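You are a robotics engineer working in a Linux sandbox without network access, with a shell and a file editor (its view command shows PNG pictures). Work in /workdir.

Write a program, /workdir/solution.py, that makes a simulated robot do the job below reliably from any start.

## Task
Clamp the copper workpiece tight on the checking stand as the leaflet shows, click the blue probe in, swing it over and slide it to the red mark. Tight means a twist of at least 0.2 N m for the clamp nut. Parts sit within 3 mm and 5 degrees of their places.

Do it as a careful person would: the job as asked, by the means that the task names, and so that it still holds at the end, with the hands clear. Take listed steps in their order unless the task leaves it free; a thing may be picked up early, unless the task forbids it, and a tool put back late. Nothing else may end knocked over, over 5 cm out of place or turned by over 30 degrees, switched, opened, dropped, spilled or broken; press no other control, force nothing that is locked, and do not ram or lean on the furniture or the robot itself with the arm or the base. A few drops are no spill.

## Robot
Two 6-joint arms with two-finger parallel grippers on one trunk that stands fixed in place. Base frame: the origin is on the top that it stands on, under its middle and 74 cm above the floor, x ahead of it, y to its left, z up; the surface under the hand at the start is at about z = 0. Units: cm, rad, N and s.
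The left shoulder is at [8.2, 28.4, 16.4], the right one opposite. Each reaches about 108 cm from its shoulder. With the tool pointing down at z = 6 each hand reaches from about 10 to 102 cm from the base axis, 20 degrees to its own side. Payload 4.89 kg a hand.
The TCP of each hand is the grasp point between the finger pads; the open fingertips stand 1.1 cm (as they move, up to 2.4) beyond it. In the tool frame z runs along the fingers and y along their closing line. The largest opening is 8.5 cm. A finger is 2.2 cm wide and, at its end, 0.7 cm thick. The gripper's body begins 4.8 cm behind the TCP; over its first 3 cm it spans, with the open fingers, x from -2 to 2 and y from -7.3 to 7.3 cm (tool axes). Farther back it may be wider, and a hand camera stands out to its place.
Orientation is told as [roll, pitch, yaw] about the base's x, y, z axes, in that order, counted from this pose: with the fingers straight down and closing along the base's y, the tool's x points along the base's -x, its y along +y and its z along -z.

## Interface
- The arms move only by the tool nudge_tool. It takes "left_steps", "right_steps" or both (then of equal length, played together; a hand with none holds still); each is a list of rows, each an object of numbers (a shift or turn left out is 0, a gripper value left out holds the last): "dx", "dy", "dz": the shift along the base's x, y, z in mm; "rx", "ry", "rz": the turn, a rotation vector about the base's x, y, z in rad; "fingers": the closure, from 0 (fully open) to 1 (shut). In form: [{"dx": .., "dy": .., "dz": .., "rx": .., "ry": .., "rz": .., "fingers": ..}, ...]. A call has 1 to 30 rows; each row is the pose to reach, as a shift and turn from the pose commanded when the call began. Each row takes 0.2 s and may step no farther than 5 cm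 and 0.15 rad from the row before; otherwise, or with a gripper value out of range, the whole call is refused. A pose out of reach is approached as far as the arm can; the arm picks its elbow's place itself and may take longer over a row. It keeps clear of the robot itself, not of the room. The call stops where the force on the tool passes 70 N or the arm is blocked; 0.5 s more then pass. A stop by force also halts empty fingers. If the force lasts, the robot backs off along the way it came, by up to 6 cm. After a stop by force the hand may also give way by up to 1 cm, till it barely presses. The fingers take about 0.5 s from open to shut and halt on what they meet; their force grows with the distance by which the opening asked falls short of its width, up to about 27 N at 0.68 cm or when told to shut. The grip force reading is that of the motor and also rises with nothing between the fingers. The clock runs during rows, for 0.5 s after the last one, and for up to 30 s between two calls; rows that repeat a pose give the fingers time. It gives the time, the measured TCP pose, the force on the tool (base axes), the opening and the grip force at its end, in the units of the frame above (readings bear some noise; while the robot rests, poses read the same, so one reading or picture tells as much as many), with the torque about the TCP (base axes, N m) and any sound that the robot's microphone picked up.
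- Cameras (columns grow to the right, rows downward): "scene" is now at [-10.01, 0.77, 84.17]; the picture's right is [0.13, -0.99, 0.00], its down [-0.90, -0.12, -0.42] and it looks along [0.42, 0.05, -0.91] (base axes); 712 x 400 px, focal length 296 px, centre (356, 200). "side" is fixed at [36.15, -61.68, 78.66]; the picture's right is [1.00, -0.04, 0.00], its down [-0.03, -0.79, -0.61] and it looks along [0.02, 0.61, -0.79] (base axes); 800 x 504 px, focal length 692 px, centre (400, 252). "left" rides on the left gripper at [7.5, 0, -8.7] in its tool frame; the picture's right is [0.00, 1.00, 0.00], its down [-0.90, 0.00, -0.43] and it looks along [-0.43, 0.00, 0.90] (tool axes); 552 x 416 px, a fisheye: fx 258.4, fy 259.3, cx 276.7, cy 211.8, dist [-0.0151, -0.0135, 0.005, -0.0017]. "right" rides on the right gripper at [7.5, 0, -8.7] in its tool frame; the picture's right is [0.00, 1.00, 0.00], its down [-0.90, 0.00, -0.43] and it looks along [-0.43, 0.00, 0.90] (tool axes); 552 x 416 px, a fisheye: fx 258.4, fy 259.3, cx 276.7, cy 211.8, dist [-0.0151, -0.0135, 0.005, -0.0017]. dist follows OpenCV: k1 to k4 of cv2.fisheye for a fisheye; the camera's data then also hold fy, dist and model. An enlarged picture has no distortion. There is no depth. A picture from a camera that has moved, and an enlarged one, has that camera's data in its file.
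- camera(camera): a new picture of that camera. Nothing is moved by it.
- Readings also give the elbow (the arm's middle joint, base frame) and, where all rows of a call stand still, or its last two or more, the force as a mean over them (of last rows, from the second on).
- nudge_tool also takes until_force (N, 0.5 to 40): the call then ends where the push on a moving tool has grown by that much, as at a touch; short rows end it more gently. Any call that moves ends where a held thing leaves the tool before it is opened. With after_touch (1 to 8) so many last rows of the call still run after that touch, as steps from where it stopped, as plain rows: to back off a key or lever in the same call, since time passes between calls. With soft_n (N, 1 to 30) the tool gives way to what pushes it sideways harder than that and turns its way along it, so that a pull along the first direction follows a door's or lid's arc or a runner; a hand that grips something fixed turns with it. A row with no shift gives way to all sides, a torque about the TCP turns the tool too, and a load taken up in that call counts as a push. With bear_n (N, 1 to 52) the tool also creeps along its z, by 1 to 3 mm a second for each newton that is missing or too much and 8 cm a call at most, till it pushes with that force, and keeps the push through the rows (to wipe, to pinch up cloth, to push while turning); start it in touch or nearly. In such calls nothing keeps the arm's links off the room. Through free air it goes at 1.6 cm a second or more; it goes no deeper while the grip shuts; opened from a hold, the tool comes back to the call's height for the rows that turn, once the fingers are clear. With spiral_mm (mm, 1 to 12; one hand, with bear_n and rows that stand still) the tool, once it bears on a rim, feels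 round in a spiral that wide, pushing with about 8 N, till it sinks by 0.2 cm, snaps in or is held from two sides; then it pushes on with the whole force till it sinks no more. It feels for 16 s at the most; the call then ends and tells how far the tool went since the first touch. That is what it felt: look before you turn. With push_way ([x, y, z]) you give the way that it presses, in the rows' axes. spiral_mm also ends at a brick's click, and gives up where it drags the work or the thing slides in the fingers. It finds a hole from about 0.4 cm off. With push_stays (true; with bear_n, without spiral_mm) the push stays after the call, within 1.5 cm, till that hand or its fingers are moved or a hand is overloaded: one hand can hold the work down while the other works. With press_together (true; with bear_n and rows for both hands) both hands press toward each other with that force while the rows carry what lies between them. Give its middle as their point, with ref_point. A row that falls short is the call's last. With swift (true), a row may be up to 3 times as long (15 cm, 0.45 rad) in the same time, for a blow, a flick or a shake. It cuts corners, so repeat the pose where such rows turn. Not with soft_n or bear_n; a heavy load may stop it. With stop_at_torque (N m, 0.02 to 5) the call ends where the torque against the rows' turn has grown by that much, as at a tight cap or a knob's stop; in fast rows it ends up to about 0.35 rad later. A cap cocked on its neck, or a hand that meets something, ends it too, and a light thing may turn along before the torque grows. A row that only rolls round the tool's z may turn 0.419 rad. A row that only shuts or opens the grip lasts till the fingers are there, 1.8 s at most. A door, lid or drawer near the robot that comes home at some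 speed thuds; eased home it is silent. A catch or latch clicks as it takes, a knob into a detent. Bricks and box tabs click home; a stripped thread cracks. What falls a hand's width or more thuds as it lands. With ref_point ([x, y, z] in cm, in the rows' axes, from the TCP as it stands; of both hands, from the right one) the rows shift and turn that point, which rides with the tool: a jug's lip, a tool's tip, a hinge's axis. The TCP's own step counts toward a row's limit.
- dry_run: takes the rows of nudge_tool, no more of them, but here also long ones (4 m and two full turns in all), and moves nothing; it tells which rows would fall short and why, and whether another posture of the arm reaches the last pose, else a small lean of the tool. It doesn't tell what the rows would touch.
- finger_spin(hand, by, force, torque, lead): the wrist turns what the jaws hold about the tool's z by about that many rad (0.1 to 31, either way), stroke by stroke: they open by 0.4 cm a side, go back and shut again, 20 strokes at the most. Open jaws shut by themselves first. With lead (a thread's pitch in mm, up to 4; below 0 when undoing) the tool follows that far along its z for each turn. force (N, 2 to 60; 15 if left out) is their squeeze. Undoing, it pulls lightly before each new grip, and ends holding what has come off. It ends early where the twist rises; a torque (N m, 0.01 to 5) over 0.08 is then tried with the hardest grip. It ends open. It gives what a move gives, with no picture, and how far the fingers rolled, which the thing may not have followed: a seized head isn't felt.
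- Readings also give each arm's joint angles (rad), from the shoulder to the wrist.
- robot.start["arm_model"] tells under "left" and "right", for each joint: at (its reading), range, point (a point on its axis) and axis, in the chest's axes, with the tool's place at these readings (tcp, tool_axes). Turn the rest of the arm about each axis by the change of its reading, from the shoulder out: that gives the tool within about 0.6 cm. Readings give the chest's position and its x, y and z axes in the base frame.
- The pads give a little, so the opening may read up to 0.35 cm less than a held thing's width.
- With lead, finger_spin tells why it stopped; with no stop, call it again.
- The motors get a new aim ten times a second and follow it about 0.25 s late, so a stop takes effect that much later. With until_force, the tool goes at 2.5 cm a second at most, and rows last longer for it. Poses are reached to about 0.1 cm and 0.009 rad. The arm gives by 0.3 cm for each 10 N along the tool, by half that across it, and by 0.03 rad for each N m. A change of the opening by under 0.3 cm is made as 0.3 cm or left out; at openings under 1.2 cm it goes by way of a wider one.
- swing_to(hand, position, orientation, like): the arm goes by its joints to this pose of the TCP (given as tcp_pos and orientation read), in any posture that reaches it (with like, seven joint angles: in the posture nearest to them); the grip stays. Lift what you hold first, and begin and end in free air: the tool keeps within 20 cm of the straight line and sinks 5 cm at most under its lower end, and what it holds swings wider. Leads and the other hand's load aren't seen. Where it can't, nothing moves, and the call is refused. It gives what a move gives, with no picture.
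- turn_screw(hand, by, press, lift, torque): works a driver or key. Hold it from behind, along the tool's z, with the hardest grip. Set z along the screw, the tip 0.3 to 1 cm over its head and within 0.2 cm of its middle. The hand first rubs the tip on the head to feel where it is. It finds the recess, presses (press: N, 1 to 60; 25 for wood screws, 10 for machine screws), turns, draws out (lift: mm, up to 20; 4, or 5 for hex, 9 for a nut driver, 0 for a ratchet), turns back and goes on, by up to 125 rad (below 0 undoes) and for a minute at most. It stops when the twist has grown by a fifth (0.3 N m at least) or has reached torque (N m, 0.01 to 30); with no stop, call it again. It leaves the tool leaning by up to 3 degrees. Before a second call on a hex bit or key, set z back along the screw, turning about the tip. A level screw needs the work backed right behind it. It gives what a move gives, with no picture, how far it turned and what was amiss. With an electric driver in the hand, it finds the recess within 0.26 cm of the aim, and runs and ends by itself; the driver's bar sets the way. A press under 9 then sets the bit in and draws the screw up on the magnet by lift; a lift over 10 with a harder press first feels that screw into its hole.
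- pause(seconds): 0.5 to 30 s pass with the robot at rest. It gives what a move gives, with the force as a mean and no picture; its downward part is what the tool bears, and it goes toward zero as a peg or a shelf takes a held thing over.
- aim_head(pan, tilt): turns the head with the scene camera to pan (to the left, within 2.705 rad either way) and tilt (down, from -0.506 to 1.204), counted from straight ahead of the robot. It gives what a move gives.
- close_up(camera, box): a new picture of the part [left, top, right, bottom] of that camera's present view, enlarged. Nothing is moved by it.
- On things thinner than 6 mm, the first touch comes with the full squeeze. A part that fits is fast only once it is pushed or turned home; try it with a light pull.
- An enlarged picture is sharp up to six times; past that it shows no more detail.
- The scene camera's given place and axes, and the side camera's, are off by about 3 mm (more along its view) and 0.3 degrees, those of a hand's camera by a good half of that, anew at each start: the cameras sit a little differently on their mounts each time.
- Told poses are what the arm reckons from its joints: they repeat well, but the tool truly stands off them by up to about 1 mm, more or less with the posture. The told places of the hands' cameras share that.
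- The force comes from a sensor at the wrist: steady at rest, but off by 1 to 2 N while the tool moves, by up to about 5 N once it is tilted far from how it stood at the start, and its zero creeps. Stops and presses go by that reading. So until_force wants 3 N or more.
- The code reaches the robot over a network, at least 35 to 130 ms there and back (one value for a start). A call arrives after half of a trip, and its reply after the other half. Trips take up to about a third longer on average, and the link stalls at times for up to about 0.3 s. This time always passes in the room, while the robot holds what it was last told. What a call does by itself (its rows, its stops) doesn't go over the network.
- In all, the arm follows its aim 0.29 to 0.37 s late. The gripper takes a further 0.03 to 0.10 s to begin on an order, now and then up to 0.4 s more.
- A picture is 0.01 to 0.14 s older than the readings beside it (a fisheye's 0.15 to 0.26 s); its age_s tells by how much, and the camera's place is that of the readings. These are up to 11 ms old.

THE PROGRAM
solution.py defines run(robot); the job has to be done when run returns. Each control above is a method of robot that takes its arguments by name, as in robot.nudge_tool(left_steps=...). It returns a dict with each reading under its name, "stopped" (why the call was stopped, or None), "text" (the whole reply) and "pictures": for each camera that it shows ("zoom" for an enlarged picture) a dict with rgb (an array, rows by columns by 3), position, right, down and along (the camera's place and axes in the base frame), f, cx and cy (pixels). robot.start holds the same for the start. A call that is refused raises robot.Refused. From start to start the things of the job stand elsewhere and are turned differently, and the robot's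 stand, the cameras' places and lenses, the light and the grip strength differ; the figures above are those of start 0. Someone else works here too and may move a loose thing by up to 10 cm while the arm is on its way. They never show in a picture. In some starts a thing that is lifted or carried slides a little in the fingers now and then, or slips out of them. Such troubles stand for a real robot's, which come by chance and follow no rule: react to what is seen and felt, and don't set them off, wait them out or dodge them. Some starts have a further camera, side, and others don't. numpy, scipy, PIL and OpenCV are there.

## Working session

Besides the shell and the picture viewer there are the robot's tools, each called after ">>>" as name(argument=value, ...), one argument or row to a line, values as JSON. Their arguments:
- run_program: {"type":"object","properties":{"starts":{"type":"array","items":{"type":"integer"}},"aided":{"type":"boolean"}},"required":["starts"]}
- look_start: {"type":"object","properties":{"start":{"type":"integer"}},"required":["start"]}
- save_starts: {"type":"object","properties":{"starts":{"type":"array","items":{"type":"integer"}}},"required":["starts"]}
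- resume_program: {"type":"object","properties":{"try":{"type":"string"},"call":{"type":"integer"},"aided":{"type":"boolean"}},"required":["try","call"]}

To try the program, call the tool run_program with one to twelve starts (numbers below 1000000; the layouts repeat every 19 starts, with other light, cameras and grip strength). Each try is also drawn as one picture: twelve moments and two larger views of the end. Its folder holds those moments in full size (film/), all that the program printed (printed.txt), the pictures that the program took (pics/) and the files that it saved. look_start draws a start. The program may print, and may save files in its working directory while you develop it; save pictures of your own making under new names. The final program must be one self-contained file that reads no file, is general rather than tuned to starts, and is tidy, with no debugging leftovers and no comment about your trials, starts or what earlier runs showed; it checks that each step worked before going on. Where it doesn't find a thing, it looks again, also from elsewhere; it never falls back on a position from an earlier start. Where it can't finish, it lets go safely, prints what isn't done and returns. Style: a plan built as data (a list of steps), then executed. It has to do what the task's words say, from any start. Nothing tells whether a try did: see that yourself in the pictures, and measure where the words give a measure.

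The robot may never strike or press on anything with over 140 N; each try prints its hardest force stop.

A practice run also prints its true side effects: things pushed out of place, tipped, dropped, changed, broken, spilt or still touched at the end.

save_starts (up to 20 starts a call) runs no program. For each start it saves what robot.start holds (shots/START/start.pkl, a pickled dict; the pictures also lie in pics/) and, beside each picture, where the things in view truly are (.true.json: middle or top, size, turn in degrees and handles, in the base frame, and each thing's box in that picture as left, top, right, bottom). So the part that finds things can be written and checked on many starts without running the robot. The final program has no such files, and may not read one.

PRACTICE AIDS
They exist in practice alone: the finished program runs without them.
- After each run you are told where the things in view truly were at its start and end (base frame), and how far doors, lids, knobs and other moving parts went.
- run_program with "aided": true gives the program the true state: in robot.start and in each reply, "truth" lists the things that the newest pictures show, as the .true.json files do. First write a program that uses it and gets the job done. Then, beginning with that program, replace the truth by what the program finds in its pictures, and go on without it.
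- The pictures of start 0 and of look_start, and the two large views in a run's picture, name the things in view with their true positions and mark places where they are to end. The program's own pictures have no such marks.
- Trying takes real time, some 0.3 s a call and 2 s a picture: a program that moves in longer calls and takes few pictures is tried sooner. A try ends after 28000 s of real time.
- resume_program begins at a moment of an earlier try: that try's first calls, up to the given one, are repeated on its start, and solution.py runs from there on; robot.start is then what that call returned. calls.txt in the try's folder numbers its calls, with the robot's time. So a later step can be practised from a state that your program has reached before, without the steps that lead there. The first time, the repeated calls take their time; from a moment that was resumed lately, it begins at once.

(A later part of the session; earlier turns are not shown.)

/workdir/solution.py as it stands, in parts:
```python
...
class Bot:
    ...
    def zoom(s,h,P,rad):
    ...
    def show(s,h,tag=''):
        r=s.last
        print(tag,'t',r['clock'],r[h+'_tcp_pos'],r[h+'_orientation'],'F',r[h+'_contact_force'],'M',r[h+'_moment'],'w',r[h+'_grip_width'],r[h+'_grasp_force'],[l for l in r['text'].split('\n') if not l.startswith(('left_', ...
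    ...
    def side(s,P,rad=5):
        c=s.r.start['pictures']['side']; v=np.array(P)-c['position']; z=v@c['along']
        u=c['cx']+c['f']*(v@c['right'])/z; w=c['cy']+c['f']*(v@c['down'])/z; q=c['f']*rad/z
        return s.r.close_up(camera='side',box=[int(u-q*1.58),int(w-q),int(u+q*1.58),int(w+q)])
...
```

View /workdir/runs/026_start25/pics/096_zoom.png

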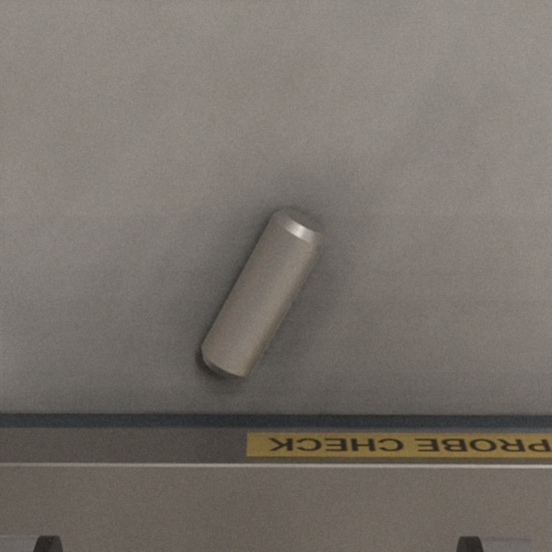

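```bash
cd /workdir
cat > src/10_geometry.py <<'EOF'
import cv2
import numpy as np
from scipy.optimize import least_squares
from scipy.spatial.transform import Rotation

UP = np.array([0.0, 0.0, 1.0])
QUARTER = np.pi / 2


# ---------------------------------------------------------------- geometry
# A pose is [x, y, z, yaw, pitch]: cm in the base frame, a turn about the
# vertical, then a lean about the turned y axis (a hand's closing line).

def pose_of(position, yaw=0.0, pitch=0.0):
    return np.array([*position, yaw, pitch], float)


def axes_of(pose):
    """The rotation matrix of a pose, or of each in an array of poses."""
    pose = np.asarray(pose, float)
    cy, sy = np.cos(pose[..., 3]), np.sin(pose[..., 3])
    cp, sp = np.cos(pose[..., 4]), np.sin(pose[..., 4])
    cells = [cy * cp, -sy, cy * sp, sy * cp, cy, sy * sp, -sp, 0 * sp, cp]
    return np.stack(cells, -1).reshape(pose.shape[:-1] + (3, 3))


def point_on(pose, local):
    """Points given in a pose's own axes, in the base frame."""
    return pose[:3] + np.asarray(local, float) @ axes_of(pose).T


def shifted(pose, shift):
    return pose_of(pose[:3] + shift, *pose[3:])


def backed(pose, distance):
    """The pose drawn back along its own z axis."""
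    return shifted(pose, distance * axes_of(pose)[:, 2])


def unit(vectors):
    return vectors / (np.linalg.norm(vectors, axis=-1, keepdims=True) + 1e-9)


def wrapped(angle, period=2 * np.pi):
    return (angle + period / 2) % period - period / 2


def grid(pose, **offsets):
    """All poses made by adding these offsets (x, y, z, yaw, pitch) to one."""
    ranges = [offsets.get(k, [0.0]) for k in ("x", "y", "z", "yaw", "pitch")]
    return pose + np.stack(np.meshgrid(*ranges, indexing="ij"), -1).reshape(-1, 5)


def around(reach, step):
    count = int(round(reach / step))
    return np.arange(-count, count + 1) * step


EOF
cat > src/20_vision.py <<'EOF'
# ------------------------------------------------------------------ vision
# A thing is found by laying its outline over the edges in a picture. An
# outline is an array of samples, each a point, the edge's direction there
# and a normal that has to face the camera for the edge to show.

def ring(radius, z, centre=(0, 0), facing=(0, 1), count=16):
    """A level circle; facing is its normal as (outward, upward)."""
    angle = (np.arange(count) + 0.5) * 2 * np.pi / count
    out = np.stack([np.cos(angle), np.sin(angle), 0 * angle], 1)
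    return np.stack([radius * out + [*centre, z], np.cross(UP, out),
                     facing[0] * out + facing[1] * UP], 1)


def line(start, end, facing=(0, 0, 1), count=8):
    start, end = np.array(start, float), np.array(end, float)
    points = start + np.outer((np.arange(count) + 0.5) / count, end - start)
    return np.stack(np.broadcast_arrays(points, unit(end - start), facing), 1)


def flanks(radius, low, high, count=8):
    """The two silhouette lines of a cylinder."""
    return np.vstack([line((0, y, low), (0, y, high), (1, 0, 0), count)
                      for y in (-radius, radius)])


def rectangle(x0, x1, y0, y1, z, corner=0.5, count=8):
    """A level rectangle without its rounded corners."""
    return np.vstack(
        [line((x, y0 + corner, z), (x, y1 - corner, z), count=count) for x in (x0, x1)]
        + [line((x0 + corner, y, z), (x1 - corner, y, z), count=count) for y in (y0, y1)])


class Outline:
    def __init__(self, *edges, turned=False):
        """A turned body looks alike from all round: its x axis faces the eye."""
        self.samples = np.vstack(edges)
        self.turned = turned

    def placed(self, poses, eye):
        """Points, directions and visibility for each of the poses."""
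        axes = axes_of(poses)
        if self.turned:
            side = unit(np.cross(axes[..., 2], eye - poses[:, :3]))
            axes = np.stack([np.cross(side, axes[..., 2]), side, axes[..., 2]], -1)
        moved = self.samples.reshape(-1, 3) @ axes.transpose(0, 2, 1)
        points = moved[:, 0::3] + poses[:, None, :3]
        shown = np.einsum("nmk,nmk->nm", moved[:, 2::3], eye - points) > 0
        return points, moved[:, 1::3], shown


class View:
    """An undistorted picture with its camera and its edges."""

    def __init__(self, picture, mount=np.zeros(6)):
        self.picture = picture
        self.rgb = np.asarray(picture["rgb"], np.float32)
        self.focal = picture["f"]
        self.centre = np.array([picture["cx"], picture["cy"]]) - 0.5
        self.fields = {}
        self.correct(mount)

    def correct(self, mount):
        """Allow for the shift and turn of the camera on its mount."""
        told = np.array([self.picture[k] for k in ("right", "down", "along")])
        self.eye = self.picture["position"] + mount[:3] @ told
        self.axes = Rotation.from_rotvec(mount[3:]).as_matrix() @ told

    def project(self, points):
        local = (points - self.eye) @ self.axes.T
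        return self.centre + self.focal * local[..., :2] / np.maximum(local[..., 2:], 0.1)

    def on_level(self, pixels, z):
        """Where the rays through these pixels meet the level z."""
        rays = self.axes[2] + (pixels - self.centre) / self.focal @ self.axes[:2]
        return self.eye + rays * (z - self.eye[2]) / rays[..., 2:]

    def pixels_per_cm(self, point):
        return self.focal / ((point - self.eye) @ self.axes[2])

    def sample(self, image, pixels):
        """The image's values at these pixels, zero outside it."""
        maps = pixels.reshape(-1, pixels.shape[-2], 2).astype(np.float32)
        values = cv2.remap(image, maps, None, cv2.INTER_LINEAR)
        return values.reshape(pixels.shape[:-1] + image.shape[2:])

    def edges(self, blur):
        """Per pixel, the edge's doubled direction; weak edges count fully."""
        blur = round(max(blur, 0.8), 1)
        if blur not in self.fields:
            mix = np.array([[1, 1, 1], [0.7, 0, -0.7], [-0.4, 0.8, -0.4]], np.float32)
            smooth = cv2.GaussianBlur(self.rgb @ mix.T / 3, (0, 0), blur)
            gy, gx = np.gradient(smooth, axis=(0, 1))
            energy = (gx * gx + gy * gy).sum(2)
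            noise = 3 * np.median(energy) + (0.3 / blur) ** 2
            level = cv2.GaussianBlur(energy, (0, 0), 1.5 * blur) + 0.25 * energy + noise
            field = np.dstack([(gx * gx - gy * gy).sum(2), 2 * (gx * gy).sum(2)])
            self.fields[blur] = (field / level[..., None]).astype(np.float32)
        return self.fields[blur]

    def trace(self, outline, poses):
        """Pixels, normals in the picture and visibility of an outline."""
        points, directions, shown = outline.placed(poses, self.eye)
        pixels = self.project(points)
        along = unit(self.project(points + 0.01 * directions) - pixels)
        return pixels, along[..., ::-1] * [1, -1], shown

    def agreement(self, pixels, normals, blur):
        field = self.sample(self.edges(blur), pixels)
        nx, ny = normals[..., 0], normals[..., 1]
        return field[..., 0] * (nx * nx - ny * ny) + field[..., 1] * 2 * nx * ny

    def score(self, outline, poses, grain):
        """How well each pose fits, about 0 to 1, for edges blurred by grain cm."""
        poses = np.atleast_2d(poses)
        blur = grain * self.pixels_per_cm(poses[:, :3].mean(0))
        scores = []
        for first in range(0, len(poses), 2000):
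            pixels, normals, shown = self.trace(outline, poses[first:first + 2000])
            total = (self.agreement(pixels, normals, blur) * shown).sum(1)
            scores.append(total / np.maximum(shown.sum(1), 1))
        return np.concatenate(scores)

    def snap(self, outline, pose, grain):
        """For each sample of the outline, the nearest edge across it."""
        blur = max(grain * self.pixels_per_cm(pose[:3]), 0.8)
        pixels, normals, shown = (a[0] for a in self.trace(outline, pose[None]))
        steps = np.linspace(-3, 3, 49)
        across = pixels[:, None] + normals[:, None] * steps[:, None] * blur
        profile = self.agreement(across, normals[:, None], blur)
        peak = (profile * np.exp(-steps ** 2 / 10)).argmax(1)
        near = np.maximum(profile, 0) ** 2 * (abs(steps - steps[peak, None]) < 1.1)
        offset = near @ steps / (near.sum(1) + 1e-6) * blur
        weight = np.clip(profile[np.arange(len(peak)), peak], 0, 1) * shown / blur
        return pixels + normals * offset[:, None], normals * weight[:, None]


def fit(sightings, start, spread, grains):
    """Adjust values till the outlines lie on their edges.

    sightings(values) lists (view, outline, pose); spread is how far each
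    value may plausibly be off, zero for one that is known.
    """
    start, spread = np.array(start, float), np.array(spread, float)

    def misfit(free, targets):
        rests = [free]
        for (view, outline, pose), (edge, pull) in zip(sightings(start + free * spread), targets):
            pixels = view.project(outline.placed(pose[None], view.eye)[0][0])
            gap = 2 * ((pixels - edge) * pull).sum(1)
            rests.append(np.sign(gap) * np.sqrt(np.log1p(gap ** 2)))
        return np.concatenate(rests)

    free = np.zeros(len(start))
    for grain in grains:
        targets = [view.snap(outline, pose, grain)
                   for view, outline, pose in sightings(start + free * spread)]
        free = least_squares(misfit, free, args=(targets,), method="lm", max_nfev=200).x
    return start + free * spread


EOF
cat > tmp/ds.py <<'EOF'
import glob,json,cv2,numpy as np
def load(f):
    j=json.load(open(f[:-4]+'.json')); p={k:(np.array(v) if isinstance(v,list) else v) for k,v in j.items()}
    p['rgb']=cv2.imread(f)[...,::-1].copy(); p['file']=f; return p
def dataset():
    for d in sorted(glob.glob('/workdir/runs/02[67]_start*')):
        P=[load(f) for f in sorted(glob.glob(d+'/pics/*zoom.png'))]
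        T=json.load(open(d+'/truth.json'))
        w=[t for t in T if t['name']=='clamp washer'][0]['centre']
        stand=np.array([w[0]-11.5,w[1]-16.0,0,0,0])
        hand=P[7:]
        cal=[i for i in range(len(hand)) if hand[i]['position'][2]>34]
        yield dict(dir=d,n=int(d.split('start')[1]),truth=T,stand=stand,over=P[0],tiles=P[1:7],
           cal={'left':hand[cal[0]:cal[0]+4],'right':hand[cal[1]:cal[1]+4]},
           parts={'left':hand[cal[0]+4:cal[1]],'right':hand[cal[1]+5:]},swing=hand[cal[1]+4])
def draw(view,items,crop=None,scale=1):
    im=cv2.resize(view.picture['rgb'][...,::-1].copy(),None,fx=scale,fy=scale,interpolation=cv2.INTER_CUBIC)
    for o,p in items:
        px,n,s=(a[0] for a in view.trace(o,np.array(p,float)[None]))
        for q,m in zip(px[s],n[s]):
            q=(q+.5)*scale-.5; t=m[::-1]*[1,-1]*2
            cv2.line(im,tuple(int(v*16) for v in q-t),tuple(int(v*16) for v in q+t),(0,255,0),1,cv2.LINE_AA,4)
    return im
def rect(view,pose,x0,x1,y0,y1,z,res=.02,gridstep=1):
    import solution as S
    ys=np.arange(y1,y0,-res); xs=np.arange(x1,x0,-res)
    L=np.stack(np.broadcast_arrays(xs[:,None],ys[None],z),-1)
    im=view.sample(view.rgb,view.project(S.point_on(pose,L)))[...,::-1].clip(0,255).astype(np.uint8).copy()
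    for x in np.arange(np.ceil(x0),x1,gridstep):
        r=int(round((x1-x)/res)); im[r:r+1,::6]=(0,255,255); cv2.putText(im,'%g'%x,(0,r),0,.4,(0,255,255))
    for y in np.arange(np.ceil(y0),y1,gridstep):
        c=int(round((y1-y)/res)); im[::6,c:c+1]=(0,255,255); cv2.putText(im,'%g'%y,(c,12),0,.4,(0,255,255))
    return im
EOF
cat > tmp/build.sh <<'EOF'
cd /workdir; cat src/*.py > solution.py
EOF
sh tmp/build.sh; python - <<'EOF'
import sys; sys.path[:0]=['.','tmp']
from solution import *; from ds import *
import time
D=list(dataset())
print([t for t in D[0]['truth'] if 'swing' in t['name'] or 'leaflet' in t['name']])
def stand(d):
    hr,x0,xm,x1,y0,y1,by0,by1,bx0,bx1,b0,b1,br,bz,zb,px,py,cr,cz=d
    return Outline(ring(hr,2,(0,4.8)),ring(hr,2,(0,-4.8)),rectangle(x0,xm,y0,y1,2,.8,10),rectangle(xm,x1,by0,by1,zb,.8,10)[10:],
       *[ring(br,bz,c,count=12) for c in((bx0,b0),(bx0,b1),(bx1,b1))],ring(cr,cz,(px,py)))
d0=np.array([.55,-3.45,3.5,12.95,-7.8,9.05,-7.8,9.05,4.8,11.7,-7,7.9,.55,2.3,2,10,-4.4,1.1,9.65])
out=[]
for s in D:
  for h in('left','right'):
    V=[View(p) for p in s['cal'][h]]
    O=stand(d0); t=time.time()
    def sight(v):
        for w in V: w.correct(v[5:11])
        return [(w,O,v[:5]) for w in V]
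    v=fit(sight,[*s['stand'],0,0,0,0,0,0],[.5,.5,0,.02,0,.2,.2,.25,.004,.004,.004],(.2,.15,.1,.06))
    def sight2(v):
        for w in V: w.correct(v[5:11])
        O=stand(v[11:]); return [(w,O,v[:5]) for w in V]
    v=fit(sight2,[*v,*d0],[.5,.5,0,.02,0,.2,.2,.25,.004,.004,.004]+[.3]*len(d0),(.1,.06,.04,.04))
    out.append(v); sight2(v)
    print(s['n'],h,np.round(v[:4]-s['stand'][:4],2),np.round(v[5:8],2),np.round(np.degrees(v[8:11]),2),[round(w.score(stand(v[11:]),v[:5],.04)[0],2) for w in V],round(time.time()-t,1))
out=np.array(out); print(np.round(np.median(out[:,11:],0),2)); print(np.round(out[:,11:].std(0),2))
cv2.imwrite('tmp/m.png',np.vstack([np.hstack([draw(w,[(stand(v[11:]),v[:5])],scale=1.4) for w in V[i:i+2]]) for i in(0,2)]))
EOF
```

```text
[{'name': 'probe leaflet', 'centre': [57.9, -9.2, 13.3], 'size': [42.0, 19.3, 26.5], 'yaw': -90.0, 'tilt': 0, 'foot_top_z': [0.0, 26.5]}, {'name': 'swing arm', 'centre': [42.3, -15.3, 8.0], 'handles': [[40.7, -23.2, 10.4]], 'moves': 'turns', 'axis': [0.0, 0.0, 1.0], 'pivot': [43.0, -9.9, 0.0], 'now': 80.0, 'shut_open': [0.0, 80.0]}]
19 left [-0.08  0.1   0.   -0.  ] [-0.1  -0.03 -0.05] [-0.09 -0.09 -0.01] [np.float64(0.98), np.float64(0.96), np.float64(0.98), np.float64(0.9)] 3.2
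19 right [-0.11  0.09  0.   -0.01] [ 0.29 -0.04  0.22] [0.13 0.1  0.08] [np.float64(0.91), np.float64(0.93), np.float64(0.93), np.float64(0.83)] 4.0
25 left [0.02 0.01 0.   0.  ] [0.03 0.03 0.17] [-0.15  0.11  0.17] [np.float64(0.94), np.float64(0.94), np.float64(0.9), np.float64(0.77)] 4.4
25 right [-0.02 -0.05  0.   -0.  ] [ 0.17 -0.16 -0.01] [-0.02  0.02  0.06] [np.float64(0.86), np.float64(0.94), np.float64(0.91), np.float64(0.77)] 3.7
20 left [-0.08 -0.02  0.    0.  ] [-0.02 -0.19 -0.25] [0.26 0.02 0.01] [np.float64(0.98), np.float64(0.94), np.float64(0.91), np.float64(0.77)] 3.2
20 right [-0.04 -0.04  0.   -0.  ] [-0.14 -0.07  0.2 ] [ 0.16 -0.03 -0.12] [np.float64(0.97), np.float64(0.95), np.float64(1.0), np.float64(0.85)] 3.7
21 left [-0.03 -0.06  0.   -0.  ] [-0.04 -0.1   0.46] [0.01 0.08 0.13] [np.float64(0.87), np.float64(0.9), np.float64(0.88), np.float64(0.83)] 5.0
21 right [-0.02 -0.05  0.   -0.  ] [-0.12 -0.04  0.32] [-0.07 -0.04 -0.14] [np.float64(0.87), np.float64(0.92), np.float64(0.81), np.float64(0.83)] 5.0
23 left [-0.02 -0.01  0.    0.  ] [ 0.07 -0.06 -0.07] [-0.1   0.15  0.1 ] [np.float64(0.87), np.float64(0.88), np.float64(0.84), np.float64(0.81)] 3.8
23 right [-0.04 -0.04  0.    0.  ] [0.05 0.05 0.32] [-0.12  0.24  0.09] [np.float64(0.94), np.float64(0.94), np.float64(0.94), np.float64(0.9)] 3.5
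26 left [-0.04  0.11  0.    0.  ] [ 0.01  0.   -0.09] [-0.06  0.23  0.13] [np.float64(0.98), np.float64(0.91), np.float64(0.97), np.float64(0.88)] 4.3
26 right [-0.1   0.07  0.    0.  ] [-0.1   0.06  0.05] [ 0.07 -0.13 -0.03] [np.float64(0.89), np.float64(0.9), np.float64(0.83), np.float64(0.85)] 4.1
27 left [ 0.03  0.08  0.   -0.  ] [-0.07  0.05  0.19] [-0.02  0.02  0.  ] [np.float64(0.9), np.float64(0.93), np.float64(0.94), np.float64(0.81)] 2.8
27 right [-0.07  0.11  0.   -0.  ] [ 0.11 -0.17 -0.14] [ 0.07  0.09 -0.01] [np.float64(0.81), np.float64(0.89), np.float64(0.86), np.float64(0.8)] 2.5
28 left [-0.06  0.06  0.   -0.  ] [-0.12 -0.04  0.07] [-0.15  0.08  0.03] [np.float64(0.89), np.float64(0.92), np.float64(0.84), np.float64(0.77)] 5.0
28 right [ 0.03  0.07  0.   -0.  ] [-0.04  0.13  0.26] [-0.05  0.08 -0.09] [np.float64(0.89), np.float64(0.92), np.float64(0.93), np.float64(0.85)] 3.3
29 left [-0.    0.03  0.   -0.  ] [ 0.13 -0.02  0.32] [0.31 0.19 0.15] [np.float64(0.86), np.float64(0.85), np.float64(0.9), np.float64(0.79)] 3.6
29 right [-0.06  0.05  0.   -0.  ] [ 0.07 -0.   -0.38] [-0.06  0.03  0.07] [np.float64(0.91), np.float64(0.89), np.float64(0.91), np.float64(0.84)] 3.8
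30 left [-0.15  0.01  0.   -0.  ] [0.07 0.12 0.04] [-0.02 -0.03  0.06] [np.float64(0.89), np.float64(0.93), np.float64(0.92), np.float64(0.83)] 4.6
30 right [-0.12 -0.02  0.    0.  ] [ 0.17 -0.04  0.05] [0.07 0.   0.01] [np.float64(0.86), np.float64(0.86), np.float64(0.84), np.float64(0.78)] 5.8
32 left [-0.13  0.03  0.   -0.  ] [ 0.04 -0.12  0.01] [0.15 0.1  0.13] [np.float64(0.94), np.float64(0.9), np.float64(0.9), np.float64(0.82)] 4.0
32 right [-0.12  0.05  0.   -0.  ] [ 0.08 -0.05 -0.14] [-0.01  0.05  0.1 ] [np.float64(0.96), np.float64(0.87), np.float64(0.96), np.float64(0.81)] 4.3
34 left [-0.16  0.03  0.    0.  ] [-0.05 -0.03  0.22] [0.   0.1  0.01] [np.float64(0.93), np.float64(0.92), np.float64(0.9), np.float64(0.84)] 3.4
34 right [-0.09 -0.02  0.   -0.  ] [-0.06 -0.08  0.18] [ 0.01  0.02 -0.02] [np.float64(0.99), np.float64(0.89), np.float64(0.9), np.float64(0.85)] 5.0
35 left [-0.04  0.07  0.    0.01] [-0.06  0.17  0.39] [-0.22  0.2   0.11] [np.float64(0.95), np.float64(0.91), np.float64(0.96), np.float64(0.8)] 3.4
35 right [-0.11 -0.1   0.    0.  ] [-0.04 -0.1   0.2 ] [0.13 0.15 0.08] [np.float64(0.89), np.float64(0.89), np.float64(0.91), np.float64(0.81)] 4.5
37 left [ 0.05 -0.01  0.   -0.  ] [-0.04 -0.06  0.07] [ 0.07 -0.09 -0.01] [np.float64(0.96), np.float64(0.92), np.float64(0.97), np.float64(0.81)] 3.7
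37 right [0.02 0.   0.   0.  ] [0.06 0.08 0.38] [-0.12  0.15  0.06] [np.float64(0.95), np.float64(0.9), np.float64(1.03), np.float64(0.83)] 6.2
[ 0.55 -3.44  3.48 13.01 -8.03  8.94 -8.03  8.95  4.78 11.84 -7.04  7.72
  0.57  2.22  2.01 10.04 -4.44  1.1   9.71]
[0.01 0.02 0.01 0.02 0.01 0.03 0.02 0.02 0.03 0.02 0.03 0.01 0.01 0.04
 0.02 0.02 0.01 0.   0.04]
```

View /workdir/tmp/m.png

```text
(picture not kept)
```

```bash
cd /workdir; cat > tmp/calib.py <<'EOF'
import sys; sys.path[:0]=['/workdir','/workdir/tmp']
from solution import *; from ds import *
import pickle
D=list(dataset())
def stand(d):
    hr,hz,x0,xm,x1,y0,y1,bx0,bx1,b0,b1,br,bz,px,py,cr,cz,sx,sy,sr,sz=d
    return Outline(ring(hr,hz,(0,4.8)),ring(hr,hz,(0,-4.8)),rectangle(x0,xm,y0,y1,2,.8,10),rectangle(xm,x1,y0,y1,2,.8,10)[10:],
       *[ring(br,bz,c,count=12) for c in((bx0,b0),(bx0,b1),(bx1,b1))],ring(cr,cz,(px,py)),ring(sr,sz,(sx,sy),count=12))
d0=np.array([.54,1.9,-3.48,3.5,13,-8,8.97,4.8,11.85,-7.02,7.75,.57,2.25,10.03,-4.42,1.1,9.7,0,1.6,.33,4.3])
out=[];M={}
for s in D:
  for h in('left','right'):
    V=[View(p) for p in s['cal'][h]]
    O=stand(d0)
    def sight(v):
        for w in V: w.correct(v[5:11])
        return [(w,O,v[:5]) for w in V]
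    v=fit(sight,[*s['stand'],0,0,0,0,0,0],[.5,.5,0,.02,0,.2,.2,.25,.004,.004,.004],(.2,.12,.07,.04))
    M[s['n'],h]=v
    def sight2(v):
        for w in V: w.correct(v[5:11])
        O=stand(v[11:]); return [(w,O,v[:5]) for w in V]
    if h=='left': out.append(fit(sight2,[*v,*d0],[.5,.5,0,.02,0,.2,.2,.25,.004,.004,.004]+[.3]*len(d0),(.05,.04,.04)))
out=np.array(out); print(np.round(np.median(out[:,11:],0),2)); print(np.round(out[:,11:].std(0),2))
A=np.array(list(M.values())); print('mount mean',A[:,5:].mean(0).round(4),'sd',A[:,5:].std(0).round(4), 'yaw sd',A[:,3].std())
E=np.array([M[s['n'],h][:2]-s['stand'][:2] for s in D for h in('left','right')]); print(E.mean(0),E.std(0))
pickle.dump(M,open('/workdir/tmp/mounts.pkl','wb'))
EOF
python tmp/calib.py; python - <<'EOF'
import sys; sys.path[:0]=['.','tmp']
from solution import *; from ds import *
import pickle
D={s['n']:s for s in dataset()}; M=pickle.load(open('tmp/mounts.pkl','rb'))
s=D[25]; m=M[25,'left']
w=View(s['parts']['left'][1],m[5:]); a=rect(w,pose_of([26.2,23.1,0],np.radians(-79)),-6.5,6.5,-3,3,1.2,.0145)
m=M[25,'right']; w=View(s['swing'],m[5:]); pv=point_on(m[:5],[10,-4.4,0])
b=rect(w,pose_of(pv,np.radians(80)),-15.5,2.5,-4,4.5,8.45,.02)
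c=rect(w,pose_of(pv,np.radians(80)),-15.5,2.5,-4,4.5,8.8,.02)
n=min(len(a),len(b)); cv2.imwrite('tmp/m.png',np.hstack([a[:n],b[:n],c[:n]]))
EOF
```

```text
[ 5.400e-01  1.920e+00 -3.440e+00  3.470e+00  1.300e+01 -8.020e+00
  8.950e+00  4.760e+00  1.183e+01 -7.010e+00  7.720e+00  5.700e-01
  2.220e+00  1.002e+01 -4.430e+00  1.100e+00  9.700e+00 -1.000e-02
  1.600e+00  3.400e-01  4.310e+00]
[0.01 0.04 0.02 0.01 0.02 0.02 0.02 0.03 0.02 0.04 0.02 0.01 0.04 0.01
 0.02 0.   0.03 0.03 0.03 0.02 0.03]
mount mean [ 0.0069 -0.0439  0.1103  0.0007  0.001   0.0005] sd [0.0985 0.0787 0.2012 0.0017 0.0016 0.0013] yaw sd 0.0024712086878873447
[-0.05810535 -0.00733521] [0.05688513 0.05830028]
```

View /workdir/tmp/m.png

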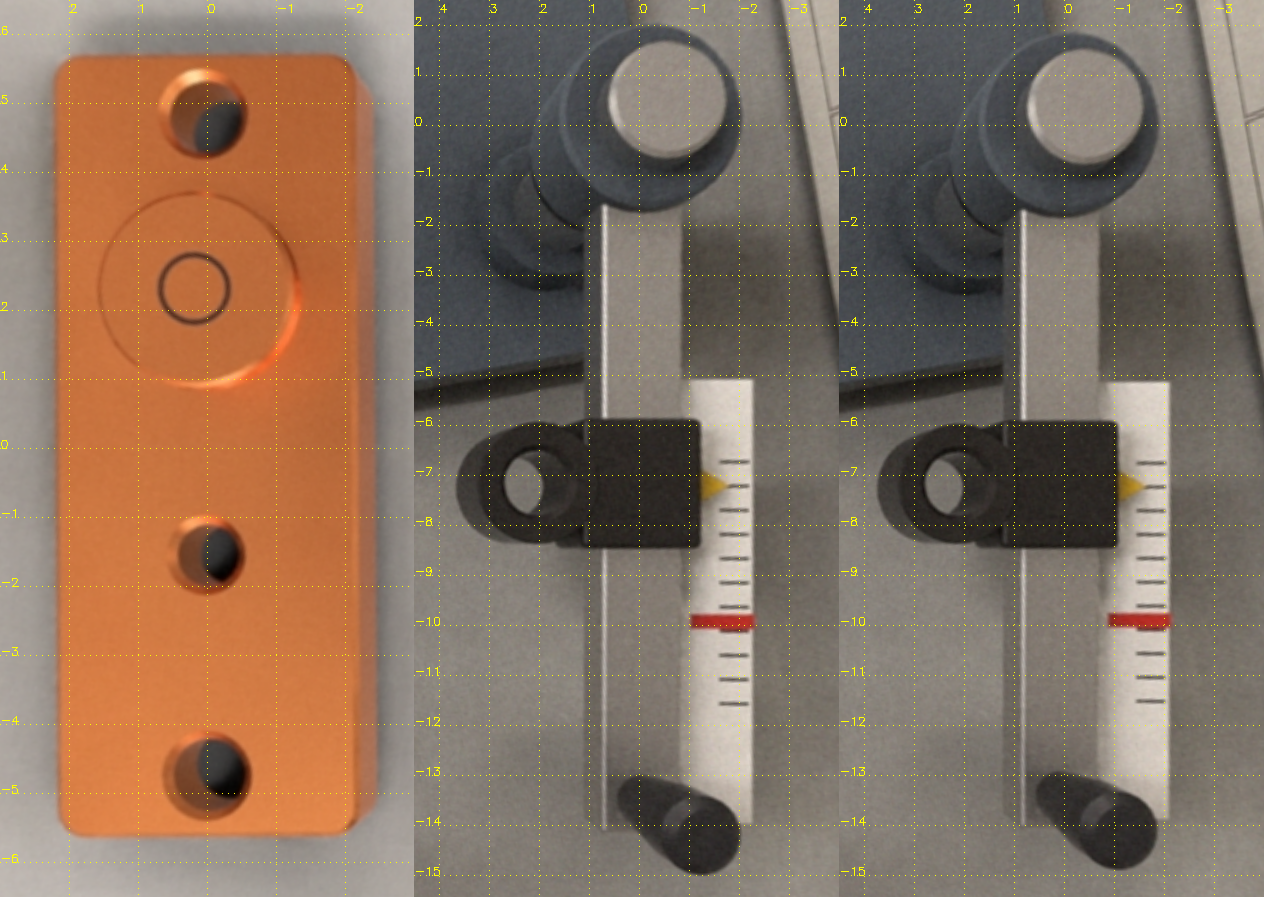

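```bash
cd /workdir; sed -i 's/picture\["cy"\]\]) - 0.5/picture["cy"]])/' src/20_vision.py; sh tmp/build.sh; sed -i 's/^d0=.*/d0=np.array([.54,1.92,-3.45,3.48,13,-8,8.96,4.77,11.83,-7.01,7.73,.57,2.22,10.02,-4.42,1.1,9.7,0,1.6,.34,4.3])/; s/if h==.left.: out/if h=="left" and s["n"]<22: out/' tmp/calib.py; python tmp/calib.py | tail -2
cat > tmp/dims.py <<'EOF'
import sys; sys.path[:0]=['/workdir','/workdir/tmp']
from solution import *; from ds import *
import pickle
np.set_printoptions(suppress=True,linewidth=150)
D=list(dataset()); M=pickle.load(open('tmp/mounts.pkl','rb'))
SIDE=(1,0); BEV=(1,1)
mods={
 'locating pin':(lambda d:Outline(ring(d[0],1.5,facing=BEV),ring(d[1],d[2],facing=BEV),flanks(d[1],-1.35,1.35),ring(d[1],d[3],facing=SIDE,count=24),turned=True),[.38,.5,1.37,-1.37]),
 'clamp nut':(lambda d:Outline(ring(d[0],d[1],count=24),ring(d[2],d[1]),flanks(d[0],-.7,.7,3),ring(d[0],d[3],facing=SIDE,count=24),turned=True),[1.28,.75,.5,-.75]),
 'clamp washer':(lambda d:Outline(ring(d[0],d[1],count=24),ring(d[2],d[1]),ring(d[0],d[3],facing=SIDE,count=24),turned=True),[1.28,.2,.5,-.2]),
 'gauging probe':(lambda d:Outline(ring(d[0],d[1]),ring(d[2],d[3],facing=BEV,count=24),flanks(d[2],-.5,4.5),ring(d[2],d[4],facing=SIDE,count=24),turned=True),[.65,5.8,1.15,5.0,-1]),
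 'copper test workpiece':(lambda d:Outline(rectangle(-d[0],d[0],-d[1],d[1],d[2]),ring(d[3],d[2],(4.8,0)),ring(d[3],d[2],(-4.8,0)),ring(d[4],d[2],(d[5],0)),ring(d[6],d[8],(d[7],0)),ring(d[9],d[8],(d[7],0))),[5.68,2.18,.4,.62,.55,-1.6,1.38,2.25,.8,.5]),
}
ims=[]
for name,(mk,d0) in mods.items():
    out=[];err=[]
    for s in D:
      for h in('left','right'):
        for p in s['parts'][h]:
            w=View(p,M[s['n'],h][5:])
            for t in s['truth']:
                if t['name']!=name or (name=='locating pin' and t['centre'][2]<1): continue
                P=pose_of(t['centre'],np.radians(t['yaw']))
                if name=='clamp nut':P[2]=.75
                if np.abs(w.project(P[:3]+[0,0,3*('probe' in name)])-276).max()>50: continue
                sp=[.2,.2,0,.03*('work' in name),0]; O=mk(d0)
                v=fit(lambda v:[(w,O,v)],P,sp,(.08,.05,.03)); sc=w.score(O,v,.03)[0]; err.append([*(v-P)[[0,1,3]],sc])
                v=fit(lambda v:[(w,mk(v[5:]),v[:5])],[*v,*d0],sp+[.15]*len(d0),(.05,.03,.03)); out.append(v[5:])
                last=draw(w,[(mk(v[5:]),v[:5])])
    ims.append(last)
    print(name,len(out),np.median(out,0).round(2),np.std(out,0).round(2),'err',np.mean(err,0).round(3),np.std(err,0).round(3),np.min(err,0)[3].round(2))
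def arm(d):
    return Outline(ring(d[0],8.8,(d[1],d[2])),ring(d[3],8.8,(d[1],d[2]),count=24),ring(d[4],11.2,(d[5],d[6])),ring(1.1,9.7),line((-2,d[7],8.45),(-5.5,d[7],8.45)),line((-9,d[7],8.45),(-12.5,d[7],8.45)),line((-2,d[8],8.45),(-5,d[8],8.45)),line((-5.2,d[9],8),(-14,d[9],8)))
d0=[.68,-7.2,2.15,1.2,.7,-13.4,0,.75,-.75,-2.4]; out=[]
for s in D:
    m=M[s['n'],'right']; w=View(s['swing'],m[5:]); P=pose_of(point_on(m[:5],[10,-4.4,0]),np.radians(80))
    v=fit(lambda v:[(w,arm(v[5:]),v[:5])],[*P,*d0],[.1,.1,0,0,0]+[.15]*len(d0),(.1,.07,.04,.04)); out.append([*(v[:2]-P[:2]),*v[5:]])
print('arm',np.median(out,0).round(2),np.std(out,0).round(2)); ims.append(draw(w,[(arm(v[5:]),v[:5])]))
cv2.imwrite('tmp/m.png',np.vstack([np.hstack(ims[:3]),np.hstack(ims[3:])]))
EOF
python tmp/dims.py
```

```text
mount mean [ 0.024  -0.0191  0.1299  0.0005  0.0007  0.0003] sd [0.0982 0.0792 0.2012 0.0018 0.0016 0.0013] yaw sd 0.002439886466692554
[-0.0511562   0.00518889] [0.0581378  0.05777527]
locating pin 25 [ 0.38  0.5   1.32 -1.62] [0.04 0.01 0.08 0.12] err [-0.026 -0.009  0.     0.743] [0.061 0.061 0.    0.129] 0.51
clamp nut 12 [ 1.29  0.55  0.47 -0.54] [0.   0.09 0.03 0.09] err [-0.028 -0.008  0.     0.701] [0.066 0.06  0.    0.205] 0.03
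clamp washer 14 [1.3  0.01 0.46 0.  ] [0.   0.   0.01 0.  ] err [-0.003  0.002  0.     0.893] [0.06  0.052 0.    0.043] 0.81
gauging probe 14 [ 0.65  5.69  1.16  4.98 -0.88] [0.02 0.05 0.   0.02 0.02] err [ 0.063 -0.012  0.     0.86 ] [0.05  0.062 0.    0.026] 0.81
copper test workpiece 14 [ 5.68  2.19  0.4   0.64  0.57 -1.59  1.39  2.21  0.78  0.5 ] [0.03 0.03 0.1  0.04 0.03 0.05 0.03 0.03 0.08 0.03] err [-0.032  0.003  0.002  0.726] [0.063 0.049 0.007 0.032] 0.64
arm [  0.04  -0.02   0.63  -7.19   2.19   1.19   0.7  -13.49   0.01   0.79  -0.79  -2.44] [0.04 0.02 0.   0.01 0.02 0.   0.   0.01 0.03 0.02 0.01 0.02]
```

View /workdir/tmp/m.png

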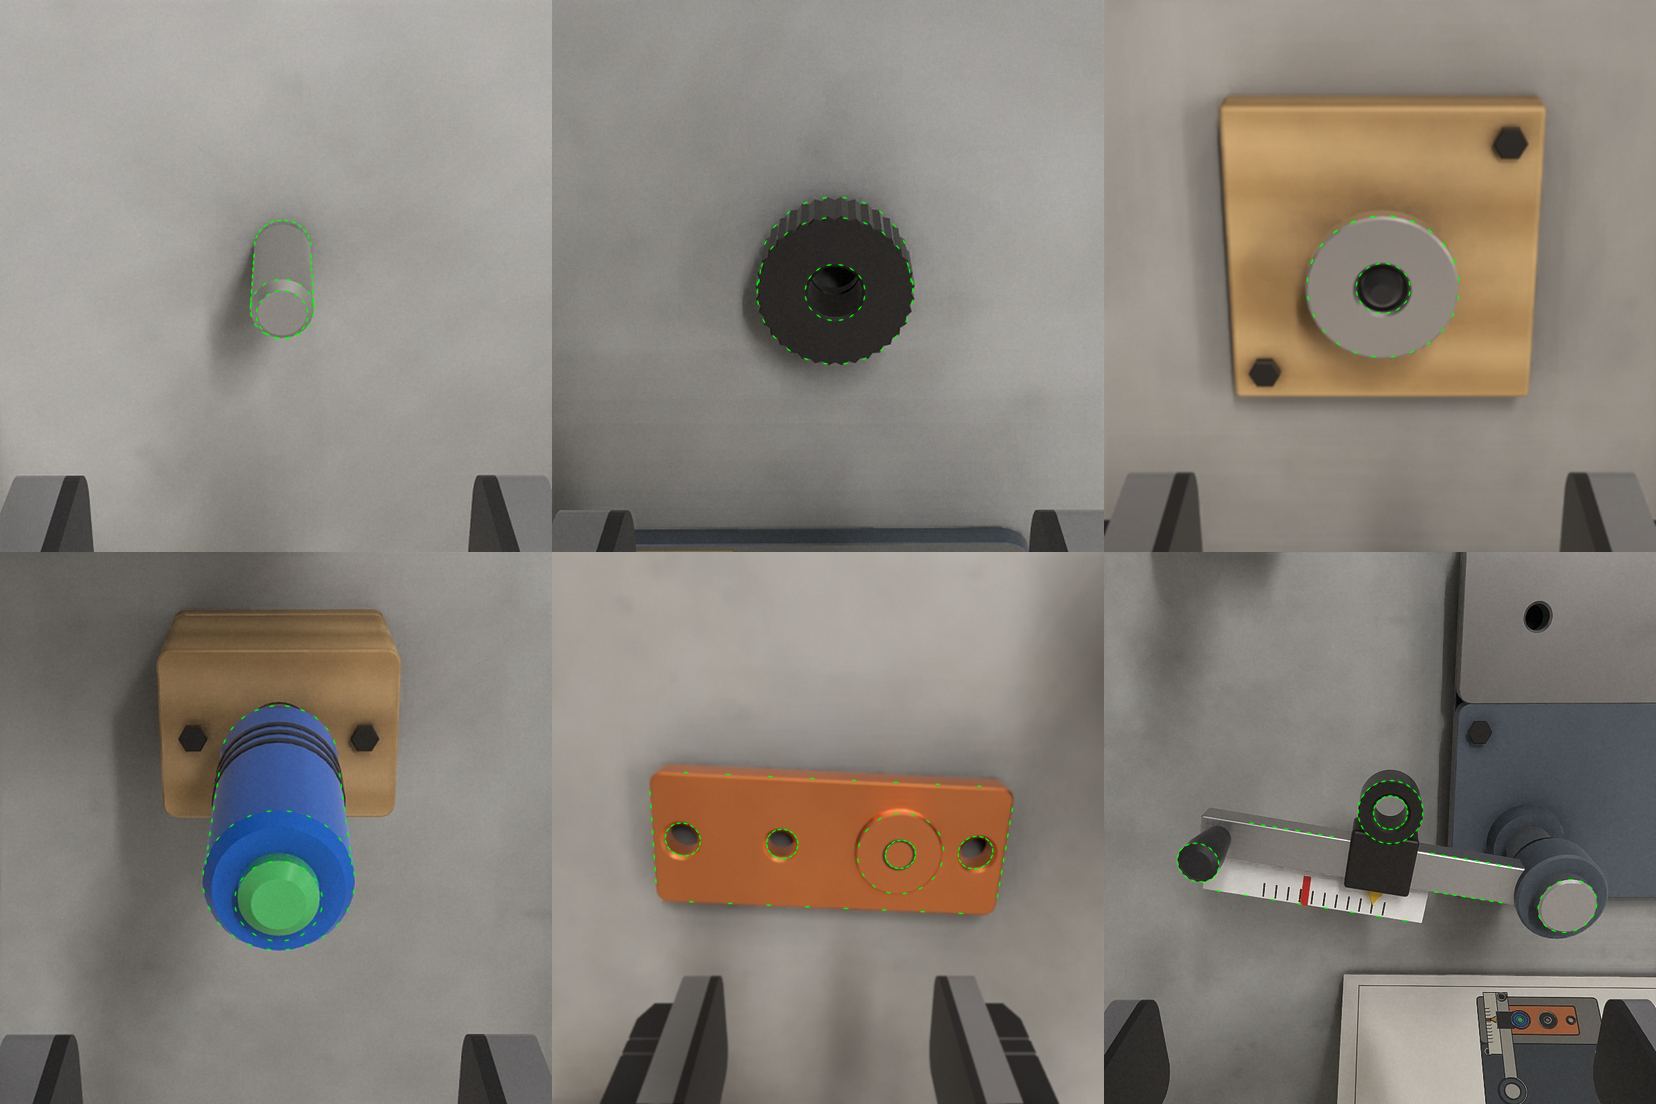

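```bash
cd /workdir; python - <<'EOF'
import glob,json,cv2,numpy as np,hashlib
seen=set();L=[]
for f in sorted(glob.glob('runs/0[01][0-9]_start0/pics/*zoom.png')):
    j=json.load(open(f[:-4]+'.json')); k=tuple(j['position'])+(j['f'],)
    if k in seen or f<'runs/005' or f>'runs/012': continue
    seen.add(k); L.append(f)
print(len(L))
ims=[]
for f in L:
    im=cv2.imread(f); im=cv2.resize(im,(260,int(260*im.shape[0]/im.shape[1])),interpolation=cv2.INTER_AREA); o=np.zeros((260,260,3),np.uint8); o[:len(im)]=im
    cv2.putText(o,f[5:8]+'/'+f[-12:-9],(2,12),0,.45,(0,255,255)); ims.append(o)
ims=ims[:36]
while len(ims)%6: ims.append(np.zeros((260,260,3),np.uint8))
cv2.imwrite('tmp/m.png',np.vstack([np.hstack(ims[i:i+6]) for i in range(0,len(ims),6)]))
EOF
```

```text
38
```

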